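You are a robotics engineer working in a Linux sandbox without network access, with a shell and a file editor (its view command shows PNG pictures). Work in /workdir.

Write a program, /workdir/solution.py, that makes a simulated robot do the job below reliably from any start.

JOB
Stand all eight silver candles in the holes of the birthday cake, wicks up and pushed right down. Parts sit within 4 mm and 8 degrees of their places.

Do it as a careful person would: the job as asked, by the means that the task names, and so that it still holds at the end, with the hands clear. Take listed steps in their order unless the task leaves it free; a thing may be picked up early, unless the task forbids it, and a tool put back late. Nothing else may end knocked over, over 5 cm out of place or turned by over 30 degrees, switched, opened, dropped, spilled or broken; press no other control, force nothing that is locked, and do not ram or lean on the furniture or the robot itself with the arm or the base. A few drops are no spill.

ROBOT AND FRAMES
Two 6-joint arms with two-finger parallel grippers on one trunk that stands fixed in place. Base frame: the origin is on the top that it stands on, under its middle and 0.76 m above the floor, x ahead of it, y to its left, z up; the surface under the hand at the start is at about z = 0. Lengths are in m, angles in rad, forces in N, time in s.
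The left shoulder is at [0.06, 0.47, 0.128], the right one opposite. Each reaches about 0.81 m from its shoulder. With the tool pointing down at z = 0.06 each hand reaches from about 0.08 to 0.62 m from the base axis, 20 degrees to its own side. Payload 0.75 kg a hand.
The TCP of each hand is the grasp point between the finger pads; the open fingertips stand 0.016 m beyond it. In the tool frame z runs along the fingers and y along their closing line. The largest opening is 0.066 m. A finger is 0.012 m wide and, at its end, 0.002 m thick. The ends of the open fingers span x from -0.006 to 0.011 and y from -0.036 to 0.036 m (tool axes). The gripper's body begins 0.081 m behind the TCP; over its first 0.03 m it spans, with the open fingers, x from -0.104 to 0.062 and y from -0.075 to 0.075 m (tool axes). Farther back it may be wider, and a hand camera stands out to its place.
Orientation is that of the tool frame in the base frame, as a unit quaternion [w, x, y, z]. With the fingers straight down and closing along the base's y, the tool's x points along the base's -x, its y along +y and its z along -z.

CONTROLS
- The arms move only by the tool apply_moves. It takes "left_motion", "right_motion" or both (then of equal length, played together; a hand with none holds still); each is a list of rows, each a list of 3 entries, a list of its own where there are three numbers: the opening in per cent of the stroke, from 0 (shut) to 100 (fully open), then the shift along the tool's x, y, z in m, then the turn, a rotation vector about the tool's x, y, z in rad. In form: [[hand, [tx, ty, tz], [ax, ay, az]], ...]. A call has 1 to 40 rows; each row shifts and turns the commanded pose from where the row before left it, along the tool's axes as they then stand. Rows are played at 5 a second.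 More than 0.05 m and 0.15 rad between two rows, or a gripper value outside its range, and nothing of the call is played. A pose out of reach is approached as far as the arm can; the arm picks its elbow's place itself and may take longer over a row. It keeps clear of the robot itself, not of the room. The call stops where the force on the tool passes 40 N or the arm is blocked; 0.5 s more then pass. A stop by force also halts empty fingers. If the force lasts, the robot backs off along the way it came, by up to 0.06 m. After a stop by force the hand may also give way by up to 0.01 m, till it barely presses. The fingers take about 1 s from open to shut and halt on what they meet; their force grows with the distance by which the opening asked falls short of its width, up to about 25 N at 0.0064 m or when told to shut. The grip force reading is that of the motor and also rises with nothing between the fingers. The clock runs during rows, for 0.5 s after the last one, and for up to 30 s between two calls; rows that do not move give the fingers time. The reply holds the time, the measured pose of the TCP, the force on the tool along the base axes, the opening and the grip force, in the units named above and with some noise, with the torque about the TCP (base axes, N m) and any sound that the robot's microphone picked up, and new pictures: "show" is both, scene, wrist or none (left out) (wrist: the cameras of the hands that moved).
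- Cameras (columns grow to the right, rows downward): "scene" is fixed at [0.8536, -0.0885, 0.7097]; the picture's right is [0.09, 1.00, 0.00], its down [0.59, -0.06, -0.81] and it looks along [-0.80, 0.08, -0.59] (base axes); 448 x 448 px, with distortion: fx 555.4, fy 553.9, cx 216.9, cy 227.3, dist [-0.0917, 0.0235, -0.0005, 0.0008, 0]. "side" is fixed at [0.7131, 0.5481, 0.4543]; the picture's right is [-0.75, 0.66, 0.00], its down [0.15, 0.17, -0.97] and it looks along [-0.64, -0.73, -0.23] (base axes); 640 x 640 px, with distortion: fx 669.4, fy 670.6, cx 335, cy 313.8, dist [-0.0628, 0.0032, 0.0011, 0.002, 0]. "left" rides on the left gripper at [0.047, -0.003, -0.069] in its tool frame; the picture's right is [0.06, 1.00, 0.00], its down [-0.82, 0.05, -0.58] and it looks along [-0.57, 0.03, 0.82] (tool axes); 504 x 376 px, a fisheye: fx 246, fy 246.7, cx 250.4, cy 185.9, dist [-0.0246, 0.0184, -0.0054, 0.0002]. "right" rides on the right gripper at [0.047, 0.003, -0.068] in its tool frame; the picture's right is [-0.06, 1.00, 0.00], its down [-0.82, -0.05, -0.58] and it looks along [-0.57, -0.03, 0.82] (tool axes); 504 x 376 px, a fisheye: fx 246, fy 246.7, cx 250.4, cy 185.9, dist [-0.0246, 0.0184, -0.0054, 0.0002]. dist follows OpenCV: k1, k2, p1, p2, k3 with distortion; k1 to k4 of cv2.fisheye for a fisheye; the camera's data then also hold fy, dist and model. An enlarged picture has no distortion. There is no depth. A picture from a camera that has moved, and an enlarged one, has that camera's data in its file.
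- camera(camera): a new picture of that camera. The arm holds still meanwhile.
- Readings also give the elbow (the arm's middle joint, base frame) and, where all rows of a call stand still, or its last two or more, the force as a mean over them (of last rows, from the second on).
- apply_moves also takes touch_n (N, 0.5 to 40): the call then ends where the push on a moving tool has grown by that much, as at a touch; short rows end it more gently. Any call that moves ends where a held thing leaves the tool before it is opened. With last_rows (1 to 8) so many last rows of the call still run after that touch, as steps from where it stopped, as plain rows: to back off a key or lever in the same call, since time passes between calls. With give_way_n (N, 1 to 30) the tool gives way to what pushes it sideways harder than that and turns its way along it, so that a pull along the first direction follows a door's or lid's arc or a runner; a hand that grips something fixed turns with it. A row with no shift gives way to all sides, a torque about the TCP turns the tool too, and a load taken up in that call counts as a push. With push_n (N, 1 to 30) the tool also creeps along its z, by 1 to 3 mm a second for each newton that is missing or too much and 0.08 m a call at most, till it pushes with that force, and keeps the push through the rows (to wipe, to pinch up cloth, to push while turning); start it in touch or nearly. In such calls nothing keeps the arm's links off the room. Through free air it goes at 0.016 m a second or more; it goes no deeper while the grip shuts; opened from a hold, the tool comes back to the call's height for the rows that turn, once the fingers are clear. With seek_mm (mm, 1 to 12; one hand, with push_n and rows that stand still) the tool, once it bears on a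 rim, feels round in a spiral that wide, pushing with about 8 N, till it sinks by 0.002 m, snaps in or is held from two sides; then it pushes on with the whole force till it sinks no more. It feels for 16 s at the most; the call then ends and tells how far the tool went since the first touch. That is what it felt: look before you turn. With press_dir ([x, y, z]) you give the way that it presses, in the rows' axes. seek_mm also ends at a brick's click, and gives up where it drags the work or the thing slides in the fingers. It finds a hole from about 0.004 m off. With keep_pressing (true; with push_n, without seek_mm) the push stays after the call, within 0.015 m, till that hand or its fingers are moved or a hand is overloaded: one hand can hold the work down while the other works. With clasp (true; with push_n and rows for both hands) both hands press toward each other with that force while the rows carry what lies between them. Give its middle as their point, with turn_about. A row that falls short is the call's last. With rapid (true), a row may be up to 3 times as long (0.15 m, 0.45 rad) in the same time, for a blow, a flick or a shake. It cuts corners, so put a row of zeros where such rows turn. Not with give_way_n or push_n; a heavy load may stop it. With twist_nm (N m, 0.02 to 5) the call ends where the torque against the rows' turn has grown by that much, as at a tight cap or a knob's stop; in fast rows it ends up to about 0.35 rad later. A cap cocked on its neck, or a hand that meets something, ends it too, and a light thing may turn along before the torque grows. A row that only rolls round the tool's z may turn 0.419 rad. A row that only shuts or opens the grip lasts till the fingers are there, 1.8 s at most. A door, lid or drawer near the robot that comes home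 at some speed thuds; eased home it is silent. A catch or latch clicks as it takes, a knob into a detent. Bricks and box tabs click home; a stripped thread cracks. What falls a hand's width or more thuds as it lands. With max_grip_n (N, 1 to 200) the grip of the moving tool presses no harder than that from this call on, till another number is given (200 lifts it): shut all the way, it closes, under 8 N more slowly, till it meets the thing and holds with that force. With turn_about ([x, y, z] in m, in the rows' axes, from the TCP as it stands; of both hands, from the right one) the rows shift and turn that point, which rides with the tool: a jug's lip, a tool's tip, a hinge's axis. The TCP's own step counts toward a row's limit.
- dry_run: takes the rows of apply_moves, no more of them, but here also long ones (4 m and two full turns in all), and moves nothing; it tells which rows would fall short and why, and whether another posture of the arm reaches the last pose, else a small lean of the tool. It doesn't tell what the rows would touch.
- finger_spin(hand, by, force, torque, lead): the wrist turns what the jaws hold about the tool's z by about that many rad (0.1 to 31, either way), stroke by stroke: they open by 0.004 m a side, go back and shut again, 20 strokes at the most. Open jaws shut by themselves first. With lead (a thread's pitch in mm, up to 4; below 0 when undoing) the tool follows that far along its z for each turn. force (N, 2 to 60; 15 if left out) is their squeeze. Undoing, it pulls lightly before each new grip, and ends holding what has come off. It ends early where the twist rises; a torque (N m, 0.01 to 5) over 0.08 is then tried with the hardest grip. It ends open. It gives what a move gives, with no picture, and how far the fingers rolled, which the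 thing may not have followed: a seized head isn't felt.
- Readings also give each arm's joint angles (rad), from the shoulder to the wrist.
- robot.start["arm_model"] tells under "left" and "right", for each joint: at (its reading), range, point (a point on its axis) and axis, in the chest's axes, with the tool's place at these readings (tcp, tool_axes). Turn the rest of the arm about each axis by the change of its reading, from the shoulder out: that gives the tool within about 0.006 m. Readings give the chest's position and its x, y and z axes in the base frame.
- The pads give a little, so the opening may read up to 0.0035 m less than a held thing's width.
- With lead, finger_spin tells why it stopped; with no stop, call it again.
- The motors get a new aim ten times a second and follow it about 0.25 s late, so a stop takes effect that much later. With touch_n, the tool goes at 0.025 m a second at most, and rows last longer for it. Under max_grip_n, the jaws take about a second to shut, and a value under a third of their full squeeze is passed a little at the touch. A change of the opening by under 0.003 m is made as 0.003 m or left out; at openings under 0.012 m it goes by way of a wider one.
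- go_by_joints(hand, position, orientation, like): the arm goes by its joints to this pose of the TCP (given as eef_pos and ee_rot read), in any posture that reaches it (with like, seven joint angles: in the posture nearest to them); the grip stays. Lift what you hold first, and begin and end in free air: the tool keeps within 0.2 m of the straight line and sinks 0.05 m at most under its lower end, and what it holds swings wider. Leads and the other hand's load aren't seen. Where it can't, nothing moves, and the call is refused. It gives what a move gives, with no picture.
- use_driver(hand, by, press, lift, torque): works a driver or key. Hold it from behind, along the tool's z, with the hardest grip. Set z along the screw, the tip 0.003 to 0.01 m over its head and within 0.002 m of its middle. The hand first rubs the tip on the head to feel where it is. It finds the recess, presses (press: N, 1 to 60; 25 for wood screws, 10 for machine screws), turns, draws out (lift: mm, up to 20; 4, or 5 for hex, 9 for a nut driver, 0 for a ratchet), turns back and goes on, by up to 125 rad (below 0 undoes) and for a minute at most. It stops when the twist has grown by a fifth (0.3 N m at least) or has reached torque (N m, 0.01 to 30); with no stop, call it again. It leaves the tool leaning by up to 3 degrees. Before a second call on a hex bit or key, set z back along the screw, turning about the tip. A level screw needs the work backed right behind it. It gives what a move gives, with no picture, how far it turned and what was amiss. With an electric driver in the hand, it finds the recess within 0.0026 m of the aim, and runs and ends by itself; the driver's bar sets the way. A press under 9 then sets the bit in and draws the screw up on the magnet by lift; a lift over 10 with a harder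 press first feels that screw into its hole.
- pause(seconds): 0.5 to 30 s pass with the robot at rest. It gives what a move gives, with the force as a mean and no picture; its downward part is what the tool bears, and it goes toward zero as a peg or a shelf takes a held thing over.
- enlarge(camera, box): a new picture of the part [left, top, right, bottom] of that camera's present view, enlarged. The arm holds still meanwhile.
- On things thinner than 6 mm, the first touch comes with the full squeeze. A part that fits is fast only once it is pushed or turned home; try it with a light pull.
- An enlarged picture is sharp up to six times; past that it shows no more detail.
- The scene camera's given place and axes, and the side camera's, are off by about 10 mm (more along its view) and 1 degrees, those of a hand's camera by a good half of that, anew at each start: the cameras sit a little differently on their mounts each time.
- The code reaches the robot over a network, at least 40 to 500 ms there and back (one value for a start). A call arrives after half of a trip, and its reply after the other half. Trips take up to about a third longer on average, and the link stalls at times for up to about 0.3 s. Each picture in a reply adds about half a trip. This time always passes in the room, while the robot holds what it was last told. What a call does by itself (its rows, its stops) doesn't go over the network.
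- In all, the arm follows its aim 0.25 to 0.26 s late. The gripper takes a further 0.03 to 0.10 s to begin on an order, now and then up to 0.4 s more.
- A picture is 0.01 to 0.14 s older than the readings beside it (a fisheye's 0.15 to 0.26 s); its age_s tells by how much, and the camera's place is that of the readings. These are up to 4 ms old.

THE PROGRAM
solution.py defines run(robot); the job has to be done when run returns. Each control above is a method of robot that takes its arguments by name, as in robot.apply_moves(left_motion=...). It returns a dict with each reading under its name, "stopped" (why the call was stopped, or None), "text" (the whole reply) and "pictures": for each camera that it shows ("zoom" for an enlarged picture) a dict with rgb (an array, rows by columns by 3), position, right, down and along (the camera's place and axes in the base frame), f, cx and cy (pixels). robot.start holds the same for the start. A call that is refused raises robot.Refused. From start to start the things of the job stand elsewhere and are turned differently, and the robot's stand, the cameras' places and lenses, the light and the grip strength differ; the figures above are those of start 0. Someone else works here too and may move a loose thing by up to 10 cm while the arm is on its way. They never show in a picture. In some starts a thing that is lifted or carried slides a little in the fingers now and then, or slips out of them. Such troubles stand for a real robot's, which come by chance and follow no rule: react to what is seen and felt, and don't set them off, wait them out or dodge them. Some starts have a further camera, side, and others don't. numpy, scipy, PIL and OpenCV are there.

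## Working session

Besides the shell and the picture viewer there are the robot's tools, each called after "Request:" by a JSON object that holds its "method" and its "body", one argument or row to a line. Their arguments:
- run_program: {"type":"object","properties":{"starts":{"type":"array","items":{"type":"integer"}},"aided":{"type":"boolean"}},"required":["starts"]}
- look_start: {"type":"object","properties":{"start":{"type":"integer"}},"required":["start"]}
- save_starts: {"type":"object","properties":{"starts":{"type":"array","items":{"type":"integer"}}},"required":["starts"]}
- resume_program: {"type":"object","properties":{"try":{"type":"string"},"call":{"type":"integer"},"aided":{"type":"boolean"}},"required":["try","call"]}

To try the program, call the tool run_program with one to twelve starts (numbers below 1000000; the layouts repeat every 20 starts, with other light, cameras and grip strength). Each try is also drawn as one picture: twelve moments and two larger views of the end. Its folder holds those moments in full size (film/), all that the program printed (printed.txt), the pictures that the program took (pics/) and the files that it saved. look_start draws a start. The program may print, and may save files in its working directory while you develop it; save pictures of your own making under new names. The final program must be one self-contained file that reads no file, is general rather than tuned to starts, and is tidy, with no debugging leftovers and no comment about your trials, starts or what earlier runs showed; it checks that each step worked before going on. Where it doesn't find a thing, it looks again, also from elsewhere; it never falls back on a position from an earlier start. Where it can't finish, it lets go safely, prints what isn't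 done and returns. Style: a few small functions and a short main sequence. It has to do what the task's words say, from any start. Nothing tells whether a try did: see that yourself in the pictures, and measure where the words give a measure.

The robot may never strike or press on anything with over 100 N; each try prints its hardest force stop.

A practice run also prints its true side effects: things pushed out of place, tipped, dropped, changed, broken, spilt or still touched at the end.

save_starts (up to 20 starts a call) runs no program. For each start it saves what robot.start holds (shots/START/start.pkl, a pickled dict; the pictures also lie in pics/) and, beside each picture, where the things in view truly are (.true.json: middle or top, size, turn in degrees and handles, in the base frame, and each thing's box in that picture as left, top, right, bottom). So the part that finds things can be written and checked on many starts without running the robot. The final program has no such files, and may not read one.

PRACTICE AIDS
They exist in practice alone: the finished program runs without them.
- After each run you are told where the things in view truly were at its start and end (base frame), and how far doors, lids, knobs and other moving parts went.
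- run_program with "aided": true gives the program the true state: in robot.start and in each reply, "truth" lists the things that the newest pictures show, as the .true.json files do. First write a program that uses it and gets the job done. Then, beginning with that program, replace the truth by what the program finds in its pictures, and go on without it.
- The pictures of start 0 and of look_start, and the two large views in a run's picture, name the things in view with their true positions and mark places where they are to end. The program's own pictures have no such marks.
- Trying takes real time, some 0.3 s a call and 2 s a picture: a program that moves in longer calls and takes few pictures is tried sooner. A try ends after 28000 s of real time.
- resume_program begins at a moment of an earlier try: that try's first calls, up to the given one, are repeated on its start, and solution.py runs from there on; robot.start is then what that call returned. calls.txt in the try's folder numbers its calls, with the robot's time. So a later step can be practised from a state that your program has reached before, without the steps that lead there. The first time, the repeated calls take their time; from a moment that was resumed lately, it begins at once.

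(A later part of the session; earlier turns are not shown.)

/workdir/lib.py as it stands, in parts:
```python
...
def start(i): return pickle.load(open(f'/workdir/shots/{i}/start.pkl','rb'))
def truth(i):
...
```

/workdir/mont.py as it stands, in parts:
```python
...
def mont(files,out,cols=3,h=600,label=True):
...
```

```bash
cd /workdir && ls && wc -l *.py && cat core.py
```

```text
__pycache__
an1.py
an1_0.pkl
an1_12.pkl
an1_9.pkl
an2.py
ba.pkl
ba0.py
ba1.py
ba2.py
cake.py
clear.py
core.py
dev.py
dev2.py
flow.py
kin.py
ld.py
lib.py
mont.py
pics
plog.py
plot.py
runs
shots
solution.py
start0
tplan.py
views.pkl
vis.py
viz
   11 an1.py
   23 an2.py
   49 ba0.py
   66 ba1.py
   28 ba2.py
   59 cake.py
   38 clear.py
  394 core.py
   31 dev.py
   78 dev2.py
   33 flow.py
   36 kin.py
   10 ld.py
   30 lib.py
   13 mont.py
    9 plog.py
   13 plot.py
    3 solution.py
   36 tplan.py
   81 vis.py
 1041 total
import cv2
import numpy as np
from numpy.linalg import inv, norm
from scipy import ndimage
from scipy.optimize import least_squares
from scipy.spatial import cKDTree
from scipy.spatial.transform import Rotation

X, Y, Z = np.eye(3)
import pickle
_V,_P,_rad,_cnt=pickle.load(open('/workdir/ba.pkl','rb'))
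_c,_s=np.cos(0.0065),np.sin(0.0065)
PEARLS=(_P[_cnt>=9]-[0.0016,0.003,0])@np.array([[_c,_s,0],[-_s,_c,0],[0,0,1]]); PEARL_RADII=_rad[_cnt>=9]
CAKE_TOP = 0.191
HOLES = np.array([(47.6, -68, 191), (0, 80, 191), (0, -80, 191), (-42.4, 67.8, 191), (-42, 0, 191),
                  (-42.4, -67.8, 191), (-74.3, 34.7, 191), (-74.3, -34.7, 191)]) / 1000
WIRES = [[(24.4, v - 3, z) for v, z in ((-12, 191), (-18, 235), (-33, 271), (-47, 293), (-62, 309), (-88, 320), (-102, 317), (-113, 302), (-117, 286), (-117, 250))],
         [(24.4, v - 3, z) for v, z in ((26, 191), (32, 235), (47, 265), (70, 292), (94, 307), (120, 307), (131, 302), (139, 282), (139, 241))],
         [(u, 1, z) for u, z in ((57, 191), (60, 240), (68, 290), (83, 330), (98, 340), (113, 335), (121, 310), (121, 275))]]
LENGTH, RADIUS, RACK_FLOOR, RACK_TOP, DEPTH, GRIP = 0.117, 0.00275, 0.008, 0.032, 0.028, 0.063
RING, CARRY = 0.22, 0.29


def unit(v):
    return v / np.maximum(norm(v, axis=-1, keepdims=True), 1e-12)


def rot(v):
    return cv2.Rodrigues(np.asarray(v, float))[0]


def rotvec(R):
    return Rotation.from_matrix(R).as_rotvec()


def pose(position, R=np.eye(3)):
    T = np.eye(4)
    T[:3, :3], T[:3, 3] = R, position
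    return T


def apply(T, points):
    return np.asarray(points) @ T[:3, :3].T + T[:3, 3]


def level(angle):
    return np.stack([np.cos(angle), np.sin(angle), 0 * angle], -1)


def bearing(v):
    return np.arctan2(v[..., 1], v[..., 0])


def attitude(heading, tilt):
    """Tool axes for fingers that lean out of the vertical by tilt and point along heading."""
    return rot(heading * Z) @ rot((np.pi - tilt) * Y)


def dots(corners, gap=0.005):
    return np.vstack([np.linspace(a, b, int(norm(b - a) / gap) + 2) for a, b in zip(corners, corners[1:])])


class View:
    """A hand camera's picture together with the camera's pose T."""

    def __init__(self, picture):
        self.rgb = picture["rgb"]
        self.light = np.sqrt(self.rgb.astype(np.float32) / 255)
        self.f = np.array([picture["f"], picture.get("fy", picture["f"])])
        self.c = np.array([picture["cx"], picture["cy"]])
        self.lens = [*picture["dist"][::-1], 1] if picture.get("model") == "fisheye" else None
        axes = np.array([picture["right"], picture["down"], picture["along"]]).T
        self.T = pose(picture["position"], rot(rotvec(axes)))

    def project(self, points):
        d = apply(inv(self.T), points)
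        if self.lens is None:
            return d[..., :2] / np.maximum(d[..., 2:], 1e-4) * self.f + self.c
        angle = np.arctan2(norm(d[..., :2], axis=-1), d[..., 2])[..., None]
        return unit(d[..., :2]) * angle * np.polyval(self.lens, angle ** 2) * self.f + self.c

    def rays(self, pixels):
        m = (pixels - self.c) / self.f
        if self.lens is None:
            return unit(np.c_[m, np.ones(len(m))])
        angle = size = norm(m, axis=1, keepdims=True)
        for _ in range(5):
            angle = size / np.polyval(self.lens, angle ** 2)
        return np.c_[unit(m) * np.sin(angle), np.cos(angle)]

    def sample(self, points):
        uv = self.project(points).astype(np.float32)
        return cv2.remap(self.light, uv, None, cv2.INTER_LINEAR, borderValue=[np.nan] * 3)


def white_spots(view):
    """Directions and angular radii of the small round white things in a picture."""
    grey = view.light.min(2)
    scales = np.geomspace(1, 12, 10)
    S = np.array([-s * s * cv2.Laplacian(cv2.GaussianBlur(grey, (0, 0), s), cv2.CV_32F) for s in scales])
    k, y, x = np.nonzero(((S == ndimage.maximum_filter(S, 3)) & (S > 0.08))[:-1, 3:-3, 3:-3])
    n = np.array([[S[k, y + 3 + i, x + 3 + j] for j in (-1, 0, 1)] for i in (-1, 0, 1)])
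    gx, gy = (n[1, 2] - n[1, 0]) / 2, (n[2, 1] - n[0, 1]) / 2
    xx, yy = n[1, 2] + n[1, 0] - 2 * n[1, 1], n[2, 1] + n[0, 1] - 2 * n[1, 1]
    xy = (n[2, 2] + n[0, 0] - n[2, 0] - n[0, 2]) / 4
    det = xx * yy - xy * xy
    ok = det > 0.19 * (xx + yy) ** 2
    pixels = np.c_[x, y][ok] + 3 - np.c_[yy * gx - xy * gy, xx * gy - xy * gx][ok] / det[ok, None]
    rays = view.rays(pixels)
    return rays, norm(view.rays(pixels + [1, 0]) - rays, axis=1) * scales[k[ok]] * 1.414


def fit_pearls(rays, sizes, guess, trust=0.01):
    """Refine a camera pose in the cake's frame on the sugar pearls; gives a match score and the pose."""
    tree, T = cKDTree(rays), guess
    prior = np.diag([(0.0003 * 0.25 / trust) ** 2] * 3 + [(0.0003 / trust) ** 2] * 3) / 0.2 ** 2
    for slack in (5, 5, 4, 3, 2.5, 2, 1.5, 1.2, 1, 1):
        d = apply(inv(T), PEARLS)
        far, e = norm(d, axis=1), unit(d)
        gap, j = tree.query(e)
        gap, own = gap * far * 1000, cKDTree(e)
        ok = (gap < slack) & (own.query(rays[j])[1] == np.arange(len(e)))
        ok &= np.abs(np.log(sizes[j] * far / PEARL_RADII)) < 0.6
        if slack < 2:
            ok &= own.query(e, 2)[0][:, 1] * far > 1.6 * PEARL_RADII
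        if ok.sum() < 5:
            return 0, guess
        e, w = e[ok], np.repeat(1 / (1 + (2.5 * gap[ok] / slack) ** 2), 3)
        turn, shift = -np.cross(np.eye(3), e[:, None]), (np.eye(3) - e[..., None] * e[:, None]) / far[ok, None, None]
        J = np.concatenate([turn, shift], 2).reshape(-1, 6)
        back = inv(T) @ guess
        x = np.linalg.solve(J.T * w @ J + prior,
                            J.T * w @ (e - rays[j[ok]]).ravel() + prior @ np.r_[rotvec(back[:3, :3]), back[:3, 3]])
        T = T @ pose(x[3:], rot(x[:3]))
    return np.exp(-(gap[ok] / 0.4) ** 2 / 2).sum(), T


def find_cake(view):
    """Search a picture for the pattern of pearls; gives a match score and the camera's pose in the cake's frame."""
    rays, sizes = white_spots(view)
    d, height = rays @ view.T[:3, :3].T, view.T[2, 3] - PEARLS[:, 2].mean()
    far = height / np.maximum(-d[:, 2], 1e-3)
    spots = (d @ [1, 1j, 0] * far)[(far * sizes > 0.001) & (far * sizes < 0.005) & (far < 0.5)]
    if len(spots) < 8:
        return 0, view.T
    def cell(z):
        return tuple(np.clip(part * 1000 + 500.5, 0, 999).astype(int) for part in (z.real, z.imag))
    empty = np.ones((1000, 1000), np.uint8)
    empty[cell(spots)] = 0
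    near = np.exp(-(cv2.distanceTransform(empty, cv2.DIST_L2, 3) / 3) ** 2) + 0.1
    near = np.maximum(np.log(near / cv2.blur(near, (25, 25))), -0.3)
    pearls, (i, j), guesses = PEARLS @ [1, 1j, 0], np.nonzero(~np.eye(len(spots), dtype=bool)), []
    pairs = np.random.default_rng(0).choice(pearls, (150, 2))
    for a, b in pairs[np.abs(pairs[:, 0] - pairs[:, 1]) > 0.07][:60]:
        scale = (spots[i] - spots[j]) / (a - b)
        ok = np.abs(np.log(np.abs(scale) + 1e-9)) < 0.2
        scale, centre = scale[ok], spots[i[ok]] - scale[ok] * a
        votes = near[cell(scale[:, None] * pearls + centre[:, None])].sum(1)
        guesses += [(votes[k], scale[k], -centre[k] / scale[k]) for k in np.argsort(-votes)[:2]]
    fits = [fit_pearls(rays, sizes, pose([at.real, at.imag, view.T[2, 3] - height + height / abs(scale)],
                                         rot(-np.angle(scale) * Z) @ view.T[:3, :3]), 0.03)
            for _, scale, at in sorted(guesses, key=lambda g: -g[0])[:25]]
    return max(fits, key=lambda fit: fit[0], default=(0, view.T))


class Arm:
    """One arm with its hand camera. Poses given to it and by it are corrected for the errors of its readings."""

    def __init__(self, robot, side):
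        self.robot, self.side, start = robot, side, robot.start
        model, chest = start["arm_model"][side], pose(start["chest position"], np.transpose(start["chest axes"]))
        points = apply(chest, [*model["point"], model["tcp"]])
        self.shoulder, self.links = points[1], norm(points[[3, 5, 7]] - points[[1, 3, 5]], axis=1)
        self.note(start)
        self.aim, self.opening = self.reading, 100.0
        self.mount = inv(self.reading) @ View(start["pictures"][side]).T
        self.errors, self.cake, self.sights = np.zeros(12), None, []

    def note(self, reply):
        w, *xyz = reply[self.side + "_ee_rot"]
        self.reading = pose(reply[self.side + "_eef_pos"], Rotation.from_quat([*xyz, w]).as_matrix())
        self.width = reply[self.side + "_grip_width"]
        self.reply = reply

    def joints(self, T):
        upper, fore, hand = self.links
        wrist = T[:3, 3] - hand * T[:3, 2] - self.shoulder
        bend = np.arccos(np.clip((wrist @ wrist - upper ** 2 - fore ** 2) / (2 * upper * fore), -1, 1))
        lean = np.arccos(unit(wrist)[2]) - np.arctan2(fore * np.sin(bend), upper + fore * np.cos(bend))
        M = (rot(bearing(wrist) * Z) @ rot((lean + bend) * Y)).T @ T[:3, :3]
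        return np.array([bearing(wrist), lean, bend, bearing(M[:, 2]), np.arccos(M[2, 2]), np.arctan2(M[2, 1], -M[2, 0])])

    def place(self, q):
        upper = rot(q[0] * Z) @ rot(q[1] * Y)
        fore = upper @ rot(q[2] * Y)
        hand = fore @ rot(q[3] * Z) @ rot(q[4] * Y) @ rot(q[5] * Z)
        return pose(self.shoulder + self.links @ [upper[:, 2], fore[:, 2], hand[:, 2]], hand)

    def reaches(self, T):
        q = np.degrees(self.joints(T))
        return 21 < q[2] < 140 and abs(q[3]) < 150 and 22 < q[4] < 118 and abs(q[5]) < 160

    @property
    def tool(self):
        return self.place(self.joints(self.reading) + self.errors[:6])

    def camera(self, reading, errors):
        return self.place(self.joints(reading) + errors[:6]) @ self.mount @ pose(errors[9:], rot(errors[6:9]))

    def look(self, around=None):
        """A new picture; enlarged round the given points, if any."""
        if around is None:
            view = self.wide = View(self.robot.camera(camera=self.side)["pictures"][self.side])
        else:
            self.wide.T = self.camera(self.reading, self.errors)
            uv, size = self.wide.project(around), np.array(self.wide.rgb.shape[1::-1])
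            half = np.clip(np.ptp(uv, axis=0).max() / 2 + 10, 40, 180)
            middle = np.clip((uv.min(0) + uv.max(0)) / 2, half, size - half)
            box = np.r_[middle - half, middle + half].astype(int).tolist()
            view = View(self.robot.enlarge(camera=self.side, box=box)["pictures"]["zoom"])
        view.reading = self.reading = view.T @ inv(self.mount)
        view.T = self.camera(self.reading, self.errors)
        return view

    def calibrate(self):
        """Fit the joints' offsets, the camera's seat and the cake's place to the sightings of the cake."""
        def misfit(x):
            cake, out = pose(x[12:15], rot(x[15] * Z)), []
            for reading, seen in self.sights:
                gap = inv(self.camera(reading, x[:12])) @ cake @ seen
                out += [gap[:3, 3] / 0.0005, rotvec(gap[:3, :3]) / 0.002]
            spread = [0.005, 0.015, 0.02, 0.03, 0.03, 0.05] + [0.008] * 3 + [0.004] * 3
            return np.concatenate(out + [x[:12] / spread, [x[14] / 0.0005]])
        cake = self.camera(self.sights[-1][0], self.errors) @ inv(self.sights[-1][1])
        fit = least_squares(misfit, np.r_[self.errors, cake[:3, 3], bearing(cake[:3, 0])], loss="soft_l1", f_scale=2)
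        self.errors, self.cake = fit.x[:12], pose(fit.x[12:15], rot(fit.x[15] * Z))
        return fit.fun.std()

    def play(self, path, **options):
        rows = []
        for T in path:
            step, self.aim = inv(self.aim) @ T, T
            rows.append([self.opening, step[:3, 3].tolist(), rotvec(step[:3, :3]).tolist()])
        for i in range(0, len(rows), 40):
            reply = self.robot.apply_moves(**{self.side + "_motion": rows[i:i + 40]}, **options)
            self.note(reply)
            lag = inv(self.reading) @ path[:i + 40][-1]
            if reply["stopped"] or norm(lag[:3, 3]) > 0.03 or norm(rotvec(lag[:3, :3])) > 0.07:
                print("STOPPED", reply["text"][:600])
                self.aim = self.reading
                raise RuntimeError("blocked")

    def go(self, T, step=0.025, round_cake=False):
        """Move to a pose, in a straight line or on a bow round the cake; the wrist turns joint by joint."""
        first, last = self.joints(self.aim), self.joints(T) - self.errors[:6]
        a, b = self.aim[:3, 3], self.place(last)[:3, 3]
        n = int(max(norm(b - a) / step, np.abs(last - first).sum() / 0.14)) + 1
        points = np.linspace(a, b, n + 1)[1:]
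        if round_cake:
            centre = self.cake[:3, 3]
            ends = np.array([a, b]) - centre
            radii, angles = np.linspace(*np.c_[norm(ends[:, :2], axis=1), bearing(-ends)], n + 1)[1:].T
            points[:, :2] = (centre - radii[:, None] * level(angles))[:, :2]
        return self.play([pose(p, self.place(q)[:3, :3]) for p, q in zip(points, np.linspace(first, last, n + 1)[1:])])

    def settle(self, T, within=0.0015):
        """Move to a pose and take up the lag of the soft joints."""
        for _ in range(8):
            gap = self.joints(T) - self.joints(self.tool)
            if norm((T - self.tool)[:3, 3]) < within:
                break
            self.shift(gap)

    def shift(self, dq, step=0.01):
        q = self.joints(self.aim)
        n = int(max(norm((self.place(q + dq) - self.aim)[:3, 3]) / step, np.abs(dq).sum() / 0.14)) + 1
        return self.play([self.place(q + dq * (i + 1) / n) for i in range(n)])

    def grip(self, width):
        self.opening = min(100.0, 100 * width / 0.066)
        self.play([self.aim])


def hand_boxes(opening):
    """The hand as boxes in the tool frame: x, y and z ranges."""
    half = opening * 500
    boxes = [((-25, 25), (-75, 75), (-103, -77)), ((-30, 30), (-35, 35), (-240, -95)), ((-104, -20), (-21, 21), (-140, -98)),
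             ((20, 64), (-9, 9), (-90, -68)), ((-28, 28), (-half - 28, half + 28), (-78, -44))]
    for z in range(-44, 16, 5):
        x, y = np.interp(z, [-50, -38, 16], [28, 20, 6]), half + np.interp(z, [-60, -35, 16], [28, 25, 2])
        boxes.append(((-x, x), (-y, y), (z, z + 5)))
    return np.array(boxes) / 1000


def clearance(points, T, opening):
    boxes, local = hand_boxes(opening), apply(inv(T), points)[:, None]
    local = local[norm(local[:, 0] + 0.11 * Z, axis=1) < 0.18]
    return norm(np.maximum(np.maximum(boxes[..., 0] - local, local - boxes[..., 1]), 0), axis=2).min(initial=0.05)


def cake_points(filled):
    """Points on the cake, its stand, its picks and its candles, in the cake's frame."""
    ring = level(np.linspace(0, 2 * np.pi, 100))
    rims = [r * ring + z * Z for r, z in ((0.171, 0.105), (0.15, 0.1), (0.114, 0.15), (0.114, 0.19), (0.09, 0.192), (0.065, 0.192))]
    wires = [dots(np.array(wire) / 1000) for wire in WIRES]
    balls = [wire[-2] + 0.006 * ring[::12] for wire in wires]
    return np.vstack(rims + wires + balls + [dots([hole, hole + 0.1 * Z]) for hole in filled])


def outline(view, centres, axis, radius=RADIUS):
    """How clearly both edges of a rod show at each of a grid of centres, whose first index runs along the rod."""
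    sight = centres - view.T[:3, 3]
    side, pixel = unit(np.cross(axis, sight)), np.maximum(0.7 * norm(sight, axis=-1, keepdims=True) / view.f[0], 0.0002)
    edges = []
    for r in (-radius, radius):
        step = view.sample(centres + (r + pixel) * side) - view.sample(centres + (r - pixel) * side)
        edges.append(norm(ndimage.uniform_filter1d(np.nan_to_num(step), 5, axis=0), axis=-1))
    left, right = (edge / (edge + 0.08) for edge in edges)
    return np.sqrt(left * right)


def trace(view, foot, axis, span, slack):
    """Find a candle near a guessed line: the side direction, the sideways gaps at both ends of span, and a score."""
    side = unit(np.cross(axis, foot - view.T[:3, 3]))
    along, beside = np.arange(*span, 0.001), np.linspace(-slack, slack, 61)
    shown = outline(view, foot + along[:, None, None] * axis + beside[:, None] * side, axis)
    ends = np.mgrid[:61, :61]
    scores = shown[np.arange(len(along))[:, None, None], np.linspace(*ends, len(along)).round().astype(int)].mean(0)
    best = np.unravel_index(scores.argmax(), scores.shape)
    return side, beside[list(best)], scores.max()


def measure(views, foot, axis, span=(0.004, 0.108), slacks=(0.012, 0.003, 0.001)):
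    """Refine a candle's line on two views; gives its foot, its axis and the weaker view's score."""
    for slack in slacks:
        sides, gaps, scores = zip(*(trace(view, foot, axis, span, slack) for view in views))
        low, high = foot + np.outer(span, axis) + np.linalg.lstsq(np.array(sides), np.array(gaps), rcond=0.1)[0].T
        axis = unit(high - low)
        foot = low - span[0] * axis
    return foot, axis, scores


def ring_point(cake, point, heading):
    rel, d = (point - cake[:3, 3]) * [1, 1, 0], level(heading)
    return point - d * (rel @ d + np.sqrt((rel @ d) ** 2 + RING ** 2 - rel @ rel))


def rack_points(row, others):
    along = unit(row[-1] - row[0])
    top = [dots([row[0] - 0.02 * along, row[-1] + 0.02 * along], 0.01) + k * np.cross(Z, along) + RACK_TOP * Z for k in (-0.025, 0, 0.025)]
    pole = [dots([0.025 * d, 0.025 * d + 0.5 * Z], 0.02) for d in level(np.arange(0, 6.3, 0.8))]
    return np.vstack(top + pole + [dots([c + RACK_TOP * Z, c + 0.135 * Z]) for c in others])


def rate(arm, points, stops):
    """Free room round the hand at the tightest of some (pose, opening) stops; negative if one is out of reach."""
    if not all(arm.reaches(T) for T, _ in stops):
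        return -1
    return min(min(clearance(points, T, opening) for T, opening in stops), 0.016)


def plan_place(arm, hole, points, tilt):
    def option(heading, ease):
        R, hover = attitude(heading, tilt), hole + (GRIP + 0.012) * Z
        entry, seat = ring_point(arm.cake, hover, heading), hole + (GRIP - DEPTH) * Z
        way = [pose(hover + k * (entry - hover), attitude(heading - k * ease, tilt)) for k in (0, 0.15, 0.3, 0.5, 0.75, 1)]
        room = rate(arm, points, [(pose(seat, R), 0.012), (pose(seat - 0.025 * level(heading), R), 0.012)] + [(T, 0.004) for T in way])
        return room - 0.002 * abs(heading - 0.3) - 0.002 * ease - 0.002 * tilt, room, heading, tilt, way[-1], way[0]
    return max((option(h, e) for h in np.radians(np.arange(-20, 131, 3)) for e in (0, 0.45)), key=lambda o: o[0])


def plan_pick(arm, spot, points, tilt, then):
    def option(heading):
        R, at, back = attitude(heading, tilt), spot + (RACK_FLOOR + GRIP) * Z, -0.04 * level(heading)
        room = rate(arm, points, [(pose(at + back + 0.08 * Z, R), 0.025), (pose(at + back, R), 0.025), (pose(at, R), 0.025),
                                  (pose(at + 0.06 * Z, R), 0.004), (pose(at + 0.14 * Z, R), 0.004)])
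        q = arm.joints(pose(at, R))
        return room - 0.0005 * np.abs(q - arm.joints(then)).sum() + 0.003 * min(q[4], 0.7), room, heading
    return max(option(h) for h in np.radians(np.arange(-20, 141, 5)))


def plan_watch(arm, hole, heading, filled):
    """A pose from which the other hand's camera sees a candle over this hole from the side and apart from the rest."""
    centre, options = arm.cake[:3, 3], []
    for angle in np.radians(np.arange(60, 181, 3)):
        eye = centre + 0.285 * level(angle) + 0.32 * Z
        sight = bearing(hole - eye)
        apart = np.abs(bearing(np.reshape(filled, (-1, 3)) - eye) - sight).min(initial=0.06)
        for turn in (0, 0.25, 0.5):
            T = pose(np.zeros(3), attitude(sight - turn, 1.0))
            T[:3, 3] = eye - apply(T, arm.mount[:3, 3])
            if arm.joints(T)[2] > 0.35:
                options.append((abs(np.sin(sight - heading)) + 15 * apart - turn, angle, T))
    return max(options, key=lambda o: o[:2])[2]
```

```bash
cd /workdir && cat flow.py && cat ld.py && cat lib.py && cat mont.py && cat plot.py && cat solution.py && ls runs | head -50
```

```text
from core import *
import pickle
np.set_printoptions(precision=4,suppress=True,linewidth=200)
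LOG=[]
def keep(tag,*views,**kw):
    LOG.append((tag,[{k:(v if k!='rgb' else cv2.imencode('.png',v)[1]) for k,v in w.__dict__.items() if k!='light'} for w in views],kw))
def dump(): pickle.dump(LOG,open('log.pkl','wb'))
def sight(arm):
    arm.robot.pause(seconds=0.5); view=arm.look(); s0,T=find_cake(view)
    if s0<5: keep('nosight',view); return 0
    zoom=arm.look(apply(view.T@inv(T),PEARLS)); score,T2=fit_pearls(*white_spots(zoom),T)
    if score>8: arm.sights.append((zoom.reading,T2))
    keep('sight',view,zoom,side=arm.side,score=score,T=T2,s0=s0,T0=T)
    return round(float(score),1)
def learn(arm,sg):
    for y in (-0.2,0.0,-0.35):
        arm.go(pose([0.33,y if sg>0 else y+0.22,0.38],attitude(sg*0.45,0.4)))
        if sight(arm)>8: break
    arm.calibrate(); sc=[]
    for h,t,d,z in ((10,25,.15,.36),(-5,45,.16,.31),(15,50,.16,.28),(40,35,.15,.34),(75,30,.16,.34),(75,50,.18,.30))[::1] if sg>0 else ((35,30,.18,.35),(55,45,.19,.31),(75,35,.19,.34),(90,50,.19,.31)):
        h=sg*np.radians(h); T=pose(arm.cake[:3,3]-d*level(h)+z*Z,attitude(h,np.radians(t)))
        if arm.joints(T)[2]>0.3: arm.go(T,round_cake=True); sc.append(sight(arm))
    rms=arm.calibrate(); print(arm.side,sc,'rms %.2f'%rms,np.degrees(arm.errors[:9]).round(1),(arm.errors[9:]*1e3).round(1),arm.cake[:3,3])
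PARK=pose([0.33,0.40,0.36],attitude(-0.5,0.5))
SURVEY=[pose(p,attitude(np.radians(h),np.radians(t))) for p,h,t in (((.33,-.33,.34),95,28),((.33,-.15,.37),95,25),((.32,0,.37),95,25),((.17,.09,.32),30,15),((.16,-.08,.32),15,15),((.16,-.25,.32),15,15),((.17,-.28,.26),70,35))]
def run(robot):
    L,A=Arm(robot,'left'),Arm(robot,'right')
    L.go(PARK); A.grip(0.0); learn(A,1); A.grip(0.066)
    for T in SURVEY:
        A.go(T); robot.pause(seconds=0.5); keep('survey',A.look(),cake=A.cake)
    A.go(pose([0.3,-0.3,0.38],attitude(0.3,0.5)))
    L.grip(0); learn(L,-1)
    dump()
import pickle,cv2,numpy as np
from core import View
def load(d):
    out=[]
    for tag,vs,kw in pickle.load(open(f'/workdir/runs/{d}/log.pkl','rb')):
        V=[]
        for s in vs:
            v=View.__new__(View); v.__dict__.update(s); v.rgb=cv2.imdecode(s['rgb'],1); v.light=np.sqrt(v.rgb.astype(np.float32)/255); V.append(v)
        out.append((tag,V,kw))
    return out
import numpy as np, cv2, json, pickle
def project(p, P):
    P=np.asarray(P,float); sh=P.shape[:-1]
    d=P.reshape(-1,3)-np.asarray(p['position'])
    x=d@np.asarray(p['right']); y=d@np.asarray(p['down']); z=d@np.asarray(p['along'])
    k=p.get('dist'); fy=p.get('fy',p['f'])
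    if p.get('model')=='fisheye':
        r=np.hypot(x,y); th=np.arctan2(r,z); t2=th*th
        td=th*(1+t2*(k[0]+t2*(k[1]+t2*(k[2]+t2*k[3]))))
        s=td/np.maximum(r,1e-12); u=x*s; v=y*s
    else:
        u=x/z; v=y/z
        if k is not None:
            r2=u*u+v*v; rad=1+r2*(k[0]+r2*(k[1]+r2*k[4]))
            u,v=u*rad+2*k[2]*u*v+k[3]*(r2+2*u*u), v*rad+k[2]*(r2+2*v*v)+2*k[3]*u*v
    return np.stack([u*p['f']+p['cx'],v*fy+p['cy']],-1).reshape(sh+(2,))
def rectify(p,c,z,half=0.13,res=0.0006):
    n=int(2*half/res); a=(np.arange(n)-n/2)*res
    X,Y=np.meshgrid(c[0]+a,c[1]+a,indexing='ij')
    uv=project(p,np.stack([X,Y,np.full_like(X,z)],-1)).astype(np.float32)
    return cv2.remap(p['rgb'],uv[...,0],uv[...,1],cv2.INTER_CUBIC)
def start(i): return pickle.load(open(f'/workdir/shots/{i}/start.pkl','rb'))
def truth(i):
    T={}
    for cam in ['scene','side','left','right']:
        try:
            for t in json.load(open(f'/workdir/shots/{i}/pics/000_{cam}.true.json'))['things']:
                T[(t['name'],tuple(t['centre']))]=t
        except FileNotFoundError: pass
    return list(T.values())
import sys,cv2,numpy as np
def mont(files,out,cols=3,h=600,label=True):
    ims=[]
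    for f in files:
        im=cv2.imread(f) if isinstance(f,str) else f
        im=cv2.resize(im,(int(im.shape[1]*h/im.shape[0]),h),interpolation=cv2.INTER_CUBIC if h>im.shape[0] else cv2.INTER_AREA)
        if isinstance(f,str) and label: cv2.putText(im,f.split('/')[-1][:-4],(5,20),0,0.6,(0,255,0),2)
        ims.append(im)
    rows=[np.hstack(ims[i:i+cols]) for i in range(0,len(ims),cols)]
    W=max(r.shape[1] for r in rows)
    cv2.imwrite(out,np.vstack([np.pad(r,((0,0),(0,W-r.shape[1]),(0,0))) for r in rows]))
if __name__=='__main__':
    mont(sys.argv[3:],'/workdir/viz/a.png',int(sys.argv[1]),int(sys.argv[2]))
import numpy as np, cv2
COL=[(0,0,220),(0,150,0),(220,0,0),(0,150,200),(200,0,200),(150,150,0),(0,0,0)]
def panel(Y,title='',w=800,h=300,X=None,dots=True):
    Y=np.array(Y,float); Y=Y.reshape(len(Y),-1); im=np.full((h,w,3),255,np.uint8)
    X=np.arange(len(Y)) if X is None else np.array(X,float); lo,hi=np.nanmin(Y),np.nanmax(Y)+1e-9
    fx=lambda x:(40+(x-X.min())/(np.ptp(X)+1e-9)*(w-50)).astype(int); fy=lambda y:(h-15-(y-lo)/(hi-lo)*(h-35))
    st=10**np.floor(np.log10((hi-lo)/2)); st*=2 if (hi-lo)/st>10 else 1
    for g in np.arange(np.ceil(lo/st)*st,hi,st): cv2.line(im,(40,int(fy(g))),(w,int(fy(g))),(220,220,220)); cv2.putText(im,'%g'%round(g,4),(2,int(fy(g))),0,0.35,(0,0,0))
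    for j in range(Y.shape[1]):
        P=np.c_[fx(X),fy(Y[:,j])].astype(np.int32); cv2.polylines(im,[P],False,COL[j%7],1,cv2.LINE_AA)
        if dots:
            for p in P: cv2.circle(im,tuple(p.tolist()),2,COL[j%7],-1)
    cv2.putText(im,title,(50,14),0,0.45,(0,0,0)); return im
import sys
sys.path.insert(0,'/workdir')
from flow import *
002_start9
003_start0
004_start10
004_start11
004_start12
004_start14
004_start16
004_start17
004_start3
004_start5
004_start6
004_start7
004_start8
004_start9
005_start1
006_start0
006_start12
006_start9
007_start0
008_start0
009_start0
010_start0
010_start12
011_start0
012_start0
012_start9
```

View /workdir/start0/pics/000_side.png

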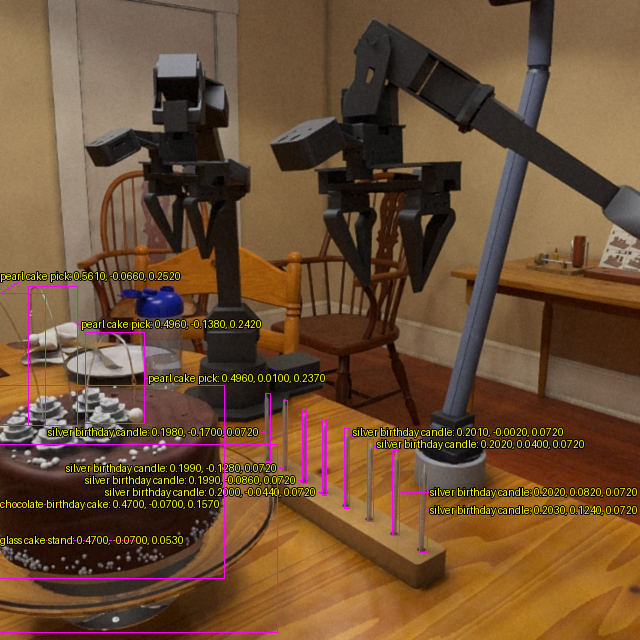

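```bash
cd /workdir && python3 -c "
from lib import *
import cv2
from mont import mont
ims=[]
for i in (0,3,9,12,15,18):
    s=start(i); ims.append(s['pictures']['scene']['rgb'][...,::-1].copy())
mont(ims,'viz/a.png',3,448)
print(start(0)['pictures'].keys())
for t in truth(0): print(t)
" | cut -c1-250; cat tplan.py
```

```text
dict_keys(['scene', 'right', 'left', 'side'])
{'name': 'silver birthday candle', 'centre': [0.203, 0.124, 0.072], 'size': [0.006, 0.006, 0.127], 'yaw': 179.0, 'tilt': 0, 'foot_top_z': [0.008, 0.135], 'box': [417, 4, 474, 46]}
{'name': 'silver birthday candle', 'centre': [0.202, 0.082, 0.072], 'size': [0.006, 0.006, 0.127], 'yaw': 179.0, 'tilt': 0, 'foot_top_z': [0.008, 0.135], 'box': [399, -1, 455, 38]}
{'name': 'silver birthday candle', 'centre': [0.202, 0.04, 0.072], 'size': [0.006, 0.006, 0.127], 'yaw': 179.0, 'tilt': 0, 'foot_top_z': [0.008, 0.135], 'box': [379, -6, 432, 29]}
{'name': 'silver birthday candle', 'centre': [0.201, -0.002, 0.072], 'size': [0.006, 0.006, 0.127], 'yaw': 179.0, 'tilt': 0, 'foot_top_z': [0.008, 0.135], 'box': [356, -10, 405, 20]}
{'name': 'silver birthday candle', 'centre': [0.2, -0.044, 0.072], 'size': [0.006, 0.006, 0.127], 'yaw': 179.0, 'tilt': 0, 'foot_top_z': [0.008, 0.135], 'box': [332, -14, 373, 12]}
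{'name': 'silver birthday candle', 'centre': [0.199, -0.086, 0.072], 'size': [0.006, 0.006, 0.127], 'yaw': 179.0, 'tilt': 0, 'foot_top_z': [0.008, 0.135], 'box': [306, -17, 337, 6]}
{'name': 'silver birthday candle', 'centre': [0.199, -0.128, 0.072], 'size': [0.006, 0.006, 0.127], 'yaw': 179.0, 'tilt': 0, 'foot_top_z': [0.008, 0.135], 'box': [280, -18, 298, 2]}
{'name': 'silver birthday candle', 'centre': [0.198, -0.17, 0.072], 'size': [0.006, 0.006, 0.127], 'yaw': 179.0, 'tilt': 0, 'foot_top_z': [0.008, 0.135], 'box': [252, -17, 258, 0]}
{'name': 'pearl cake pick', 'centre': [0.496, -0.138, 0.242], 'size': [0.113, 0.012, 0.155], 'yaw': -90.0, 'tilt': 1, 'foot_top_z': [0.163, 0.32], 'box': [247, 237, 336, 331]}
{'name': 'pearl cake pick', 'centre': [0.496, 0.01, 0.237], 'size': [0.123, 0.012, 0.145], 'yaw': 90.0, 'tilt': 1, 'foot_top_z': [0.163, 0.31], 'box': [349, 226, 458, 309]}
{'name': 'chocolate birthday cake', 'centre': [0.47, -0.07, 0.157], 'size': [0.228, 0.228, 0.123], 'yaw': 0.0, 'tilt': 0, 'foot_top_z': [0.095, 0.218], 'box': [252, 103, 407, 281]}
{'name': 'pearl cake pick', 'centre': [0.561, -0.066, 0.252], 'size': [0.068, 0.012, 0.175], 'yaw': 0.0, 'tilt': 1, 'foot_top_z': [0.164, 0.34], 'box': [322, 245, 373, 363]}
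{'name': 'glass cake stand', 'centre': [0.47, -0.07, 0.053], 'size': [0.342, 0.337, 0.105], 'yaw': 180.0, 'tilt': 0, 'foot_top_z': [0.0, 0.105], 'box': [217, 64, 418, 244]}
{'name': 'lighter safety slide', 'centre': [0.285, -0.28, 0.011], 'handles': [[0.284, -0.278, 0.011]], 'moves': 'slides', 'axis': [0.94, 0.34, 0.0], 'now': -0.0, 'shut_open': [0.0, 0.008], 'box': [185, 54, 193, 62]}
{'name': 'lighter trigger', 'centre': [0.289, -0.314, 0.011], 'handles': [[0.293, -0.312, 0.011]], 'moves': 'slides', 'axis': [-0.94, -0.34, 0.0], 'now': -0.0, 'shut_open': [0.0, 0.007], 'box': [164, 59, 176, 68]}
{'name': 'red candle lighter', 'centre': [0.305, -0.304, 0.011], 'size': [0.246, 0.051, 0.021], 'yaw': 20.0, 'tilt': 0, 'foot_top_z': [0.0, 0.021], 'box': [124, -4, 226, 135]}
from core import *; import lib,time,sys
class Rb: pass
def ring_point(cake,p,d):
    rel=(p-cake[:3,3])*[1,1,0]; b=rel@d
    return p-d*(b+np.sqrt(b*b+RING**2-rel@rel))
def rack_points(row,others):
    a=unit(row[-1]-row[0]); n=np.cross(Z,a)
    top=[dots([row[0]-0.02*a+k*n,row[-1]+0.02*a+k*n],0.01)*[1,1,0]+RACK_TOP*Z for k in(-0.025,0,0.025)]
    pole=[dots([0.035*d,0.035*d+0.5*Z],0.02) for d in level(np.arange(0,6.3,0.8))]
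    return np.vstack(top+pole+[dots([c*[1,1,0]+0.03*Z,c*[1,1,0]+0.135*Z]) for c in others])
def best(arm,points,tilt,options):
    out=[]
    for key,R,stops in options:
        if all(arm.reaches(pose(p,R)) for p,_ in stops):
            out.append((min(clearance(points,pose(p,R),w) for p,w in stops),key))
    return out
if __name__=='__main__':
  for st in map(int,sys.argv[1:]):
    r=Rb(); r.start=lib.start(st); A=Arm(r,'right'); T=lib.truth(st)
    print(st,np.degrees(A.joints(A.reading)),np.abs(A.place(A.joints(A.reading))-A.reading).max())
    cy=[t for t in T if 'pick' in t['name'] and t['yaw']==90][0]['centre'][1]-0.08; K=pose([0.47,cy,0])
    row=np.array(sorted([t['centre'] for t in T if 'silver' in t['name']],key=lambda c:c[1]))
    for i,h in enumerate(apply(K,HOLES)):
        pts=np.vstack([apply(K,cake_points(HOLES[:i])),rack_points(row,row[i+1:])]); s='%d '%i
        for t in (50,55,60,65,70,75,80):
            O=[];P=[];c=row[i]*[1,1,0]+(RACK_FLOOR+GRIP)*Z
            for hd in range(-20,131,5):
                R=attitude(np.radians(hd),np.radians(t)); d=level(np.radians(hd)); seat=h+(GRIP-DEPTH)*Z; hov=h+(GRIP+0.015)*Z
                for a in (hd,hd-25):
                    e=ring_point(K,hov,level(np.radians(a)))
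                    O.append(((hd,a),R,[(seat,.012),(seat-0.025*d,.012),(hov,.004),(hov*.8+e*.2,.004),(hov*.6+e*.4,.004),(e,.004)]))
                P.append((hd,R,[(c,.025),(c-0.035*d,.025),(c-0.035*d+0.08*Z,.025),(c+0.06*Z,0.004),(c+0.14*Z,0.004)]))
            o=best(A,pts,t,O); p=best(A,pts,t,P)
            f=lambda o:('%2d@%s'%(max(o)[0]*1e3,str(max(o)[1]).replace(' ','')) if o else '--')
            s+=' t%d %s/%s'%(t,f(o),f(p))
        print(s)
```

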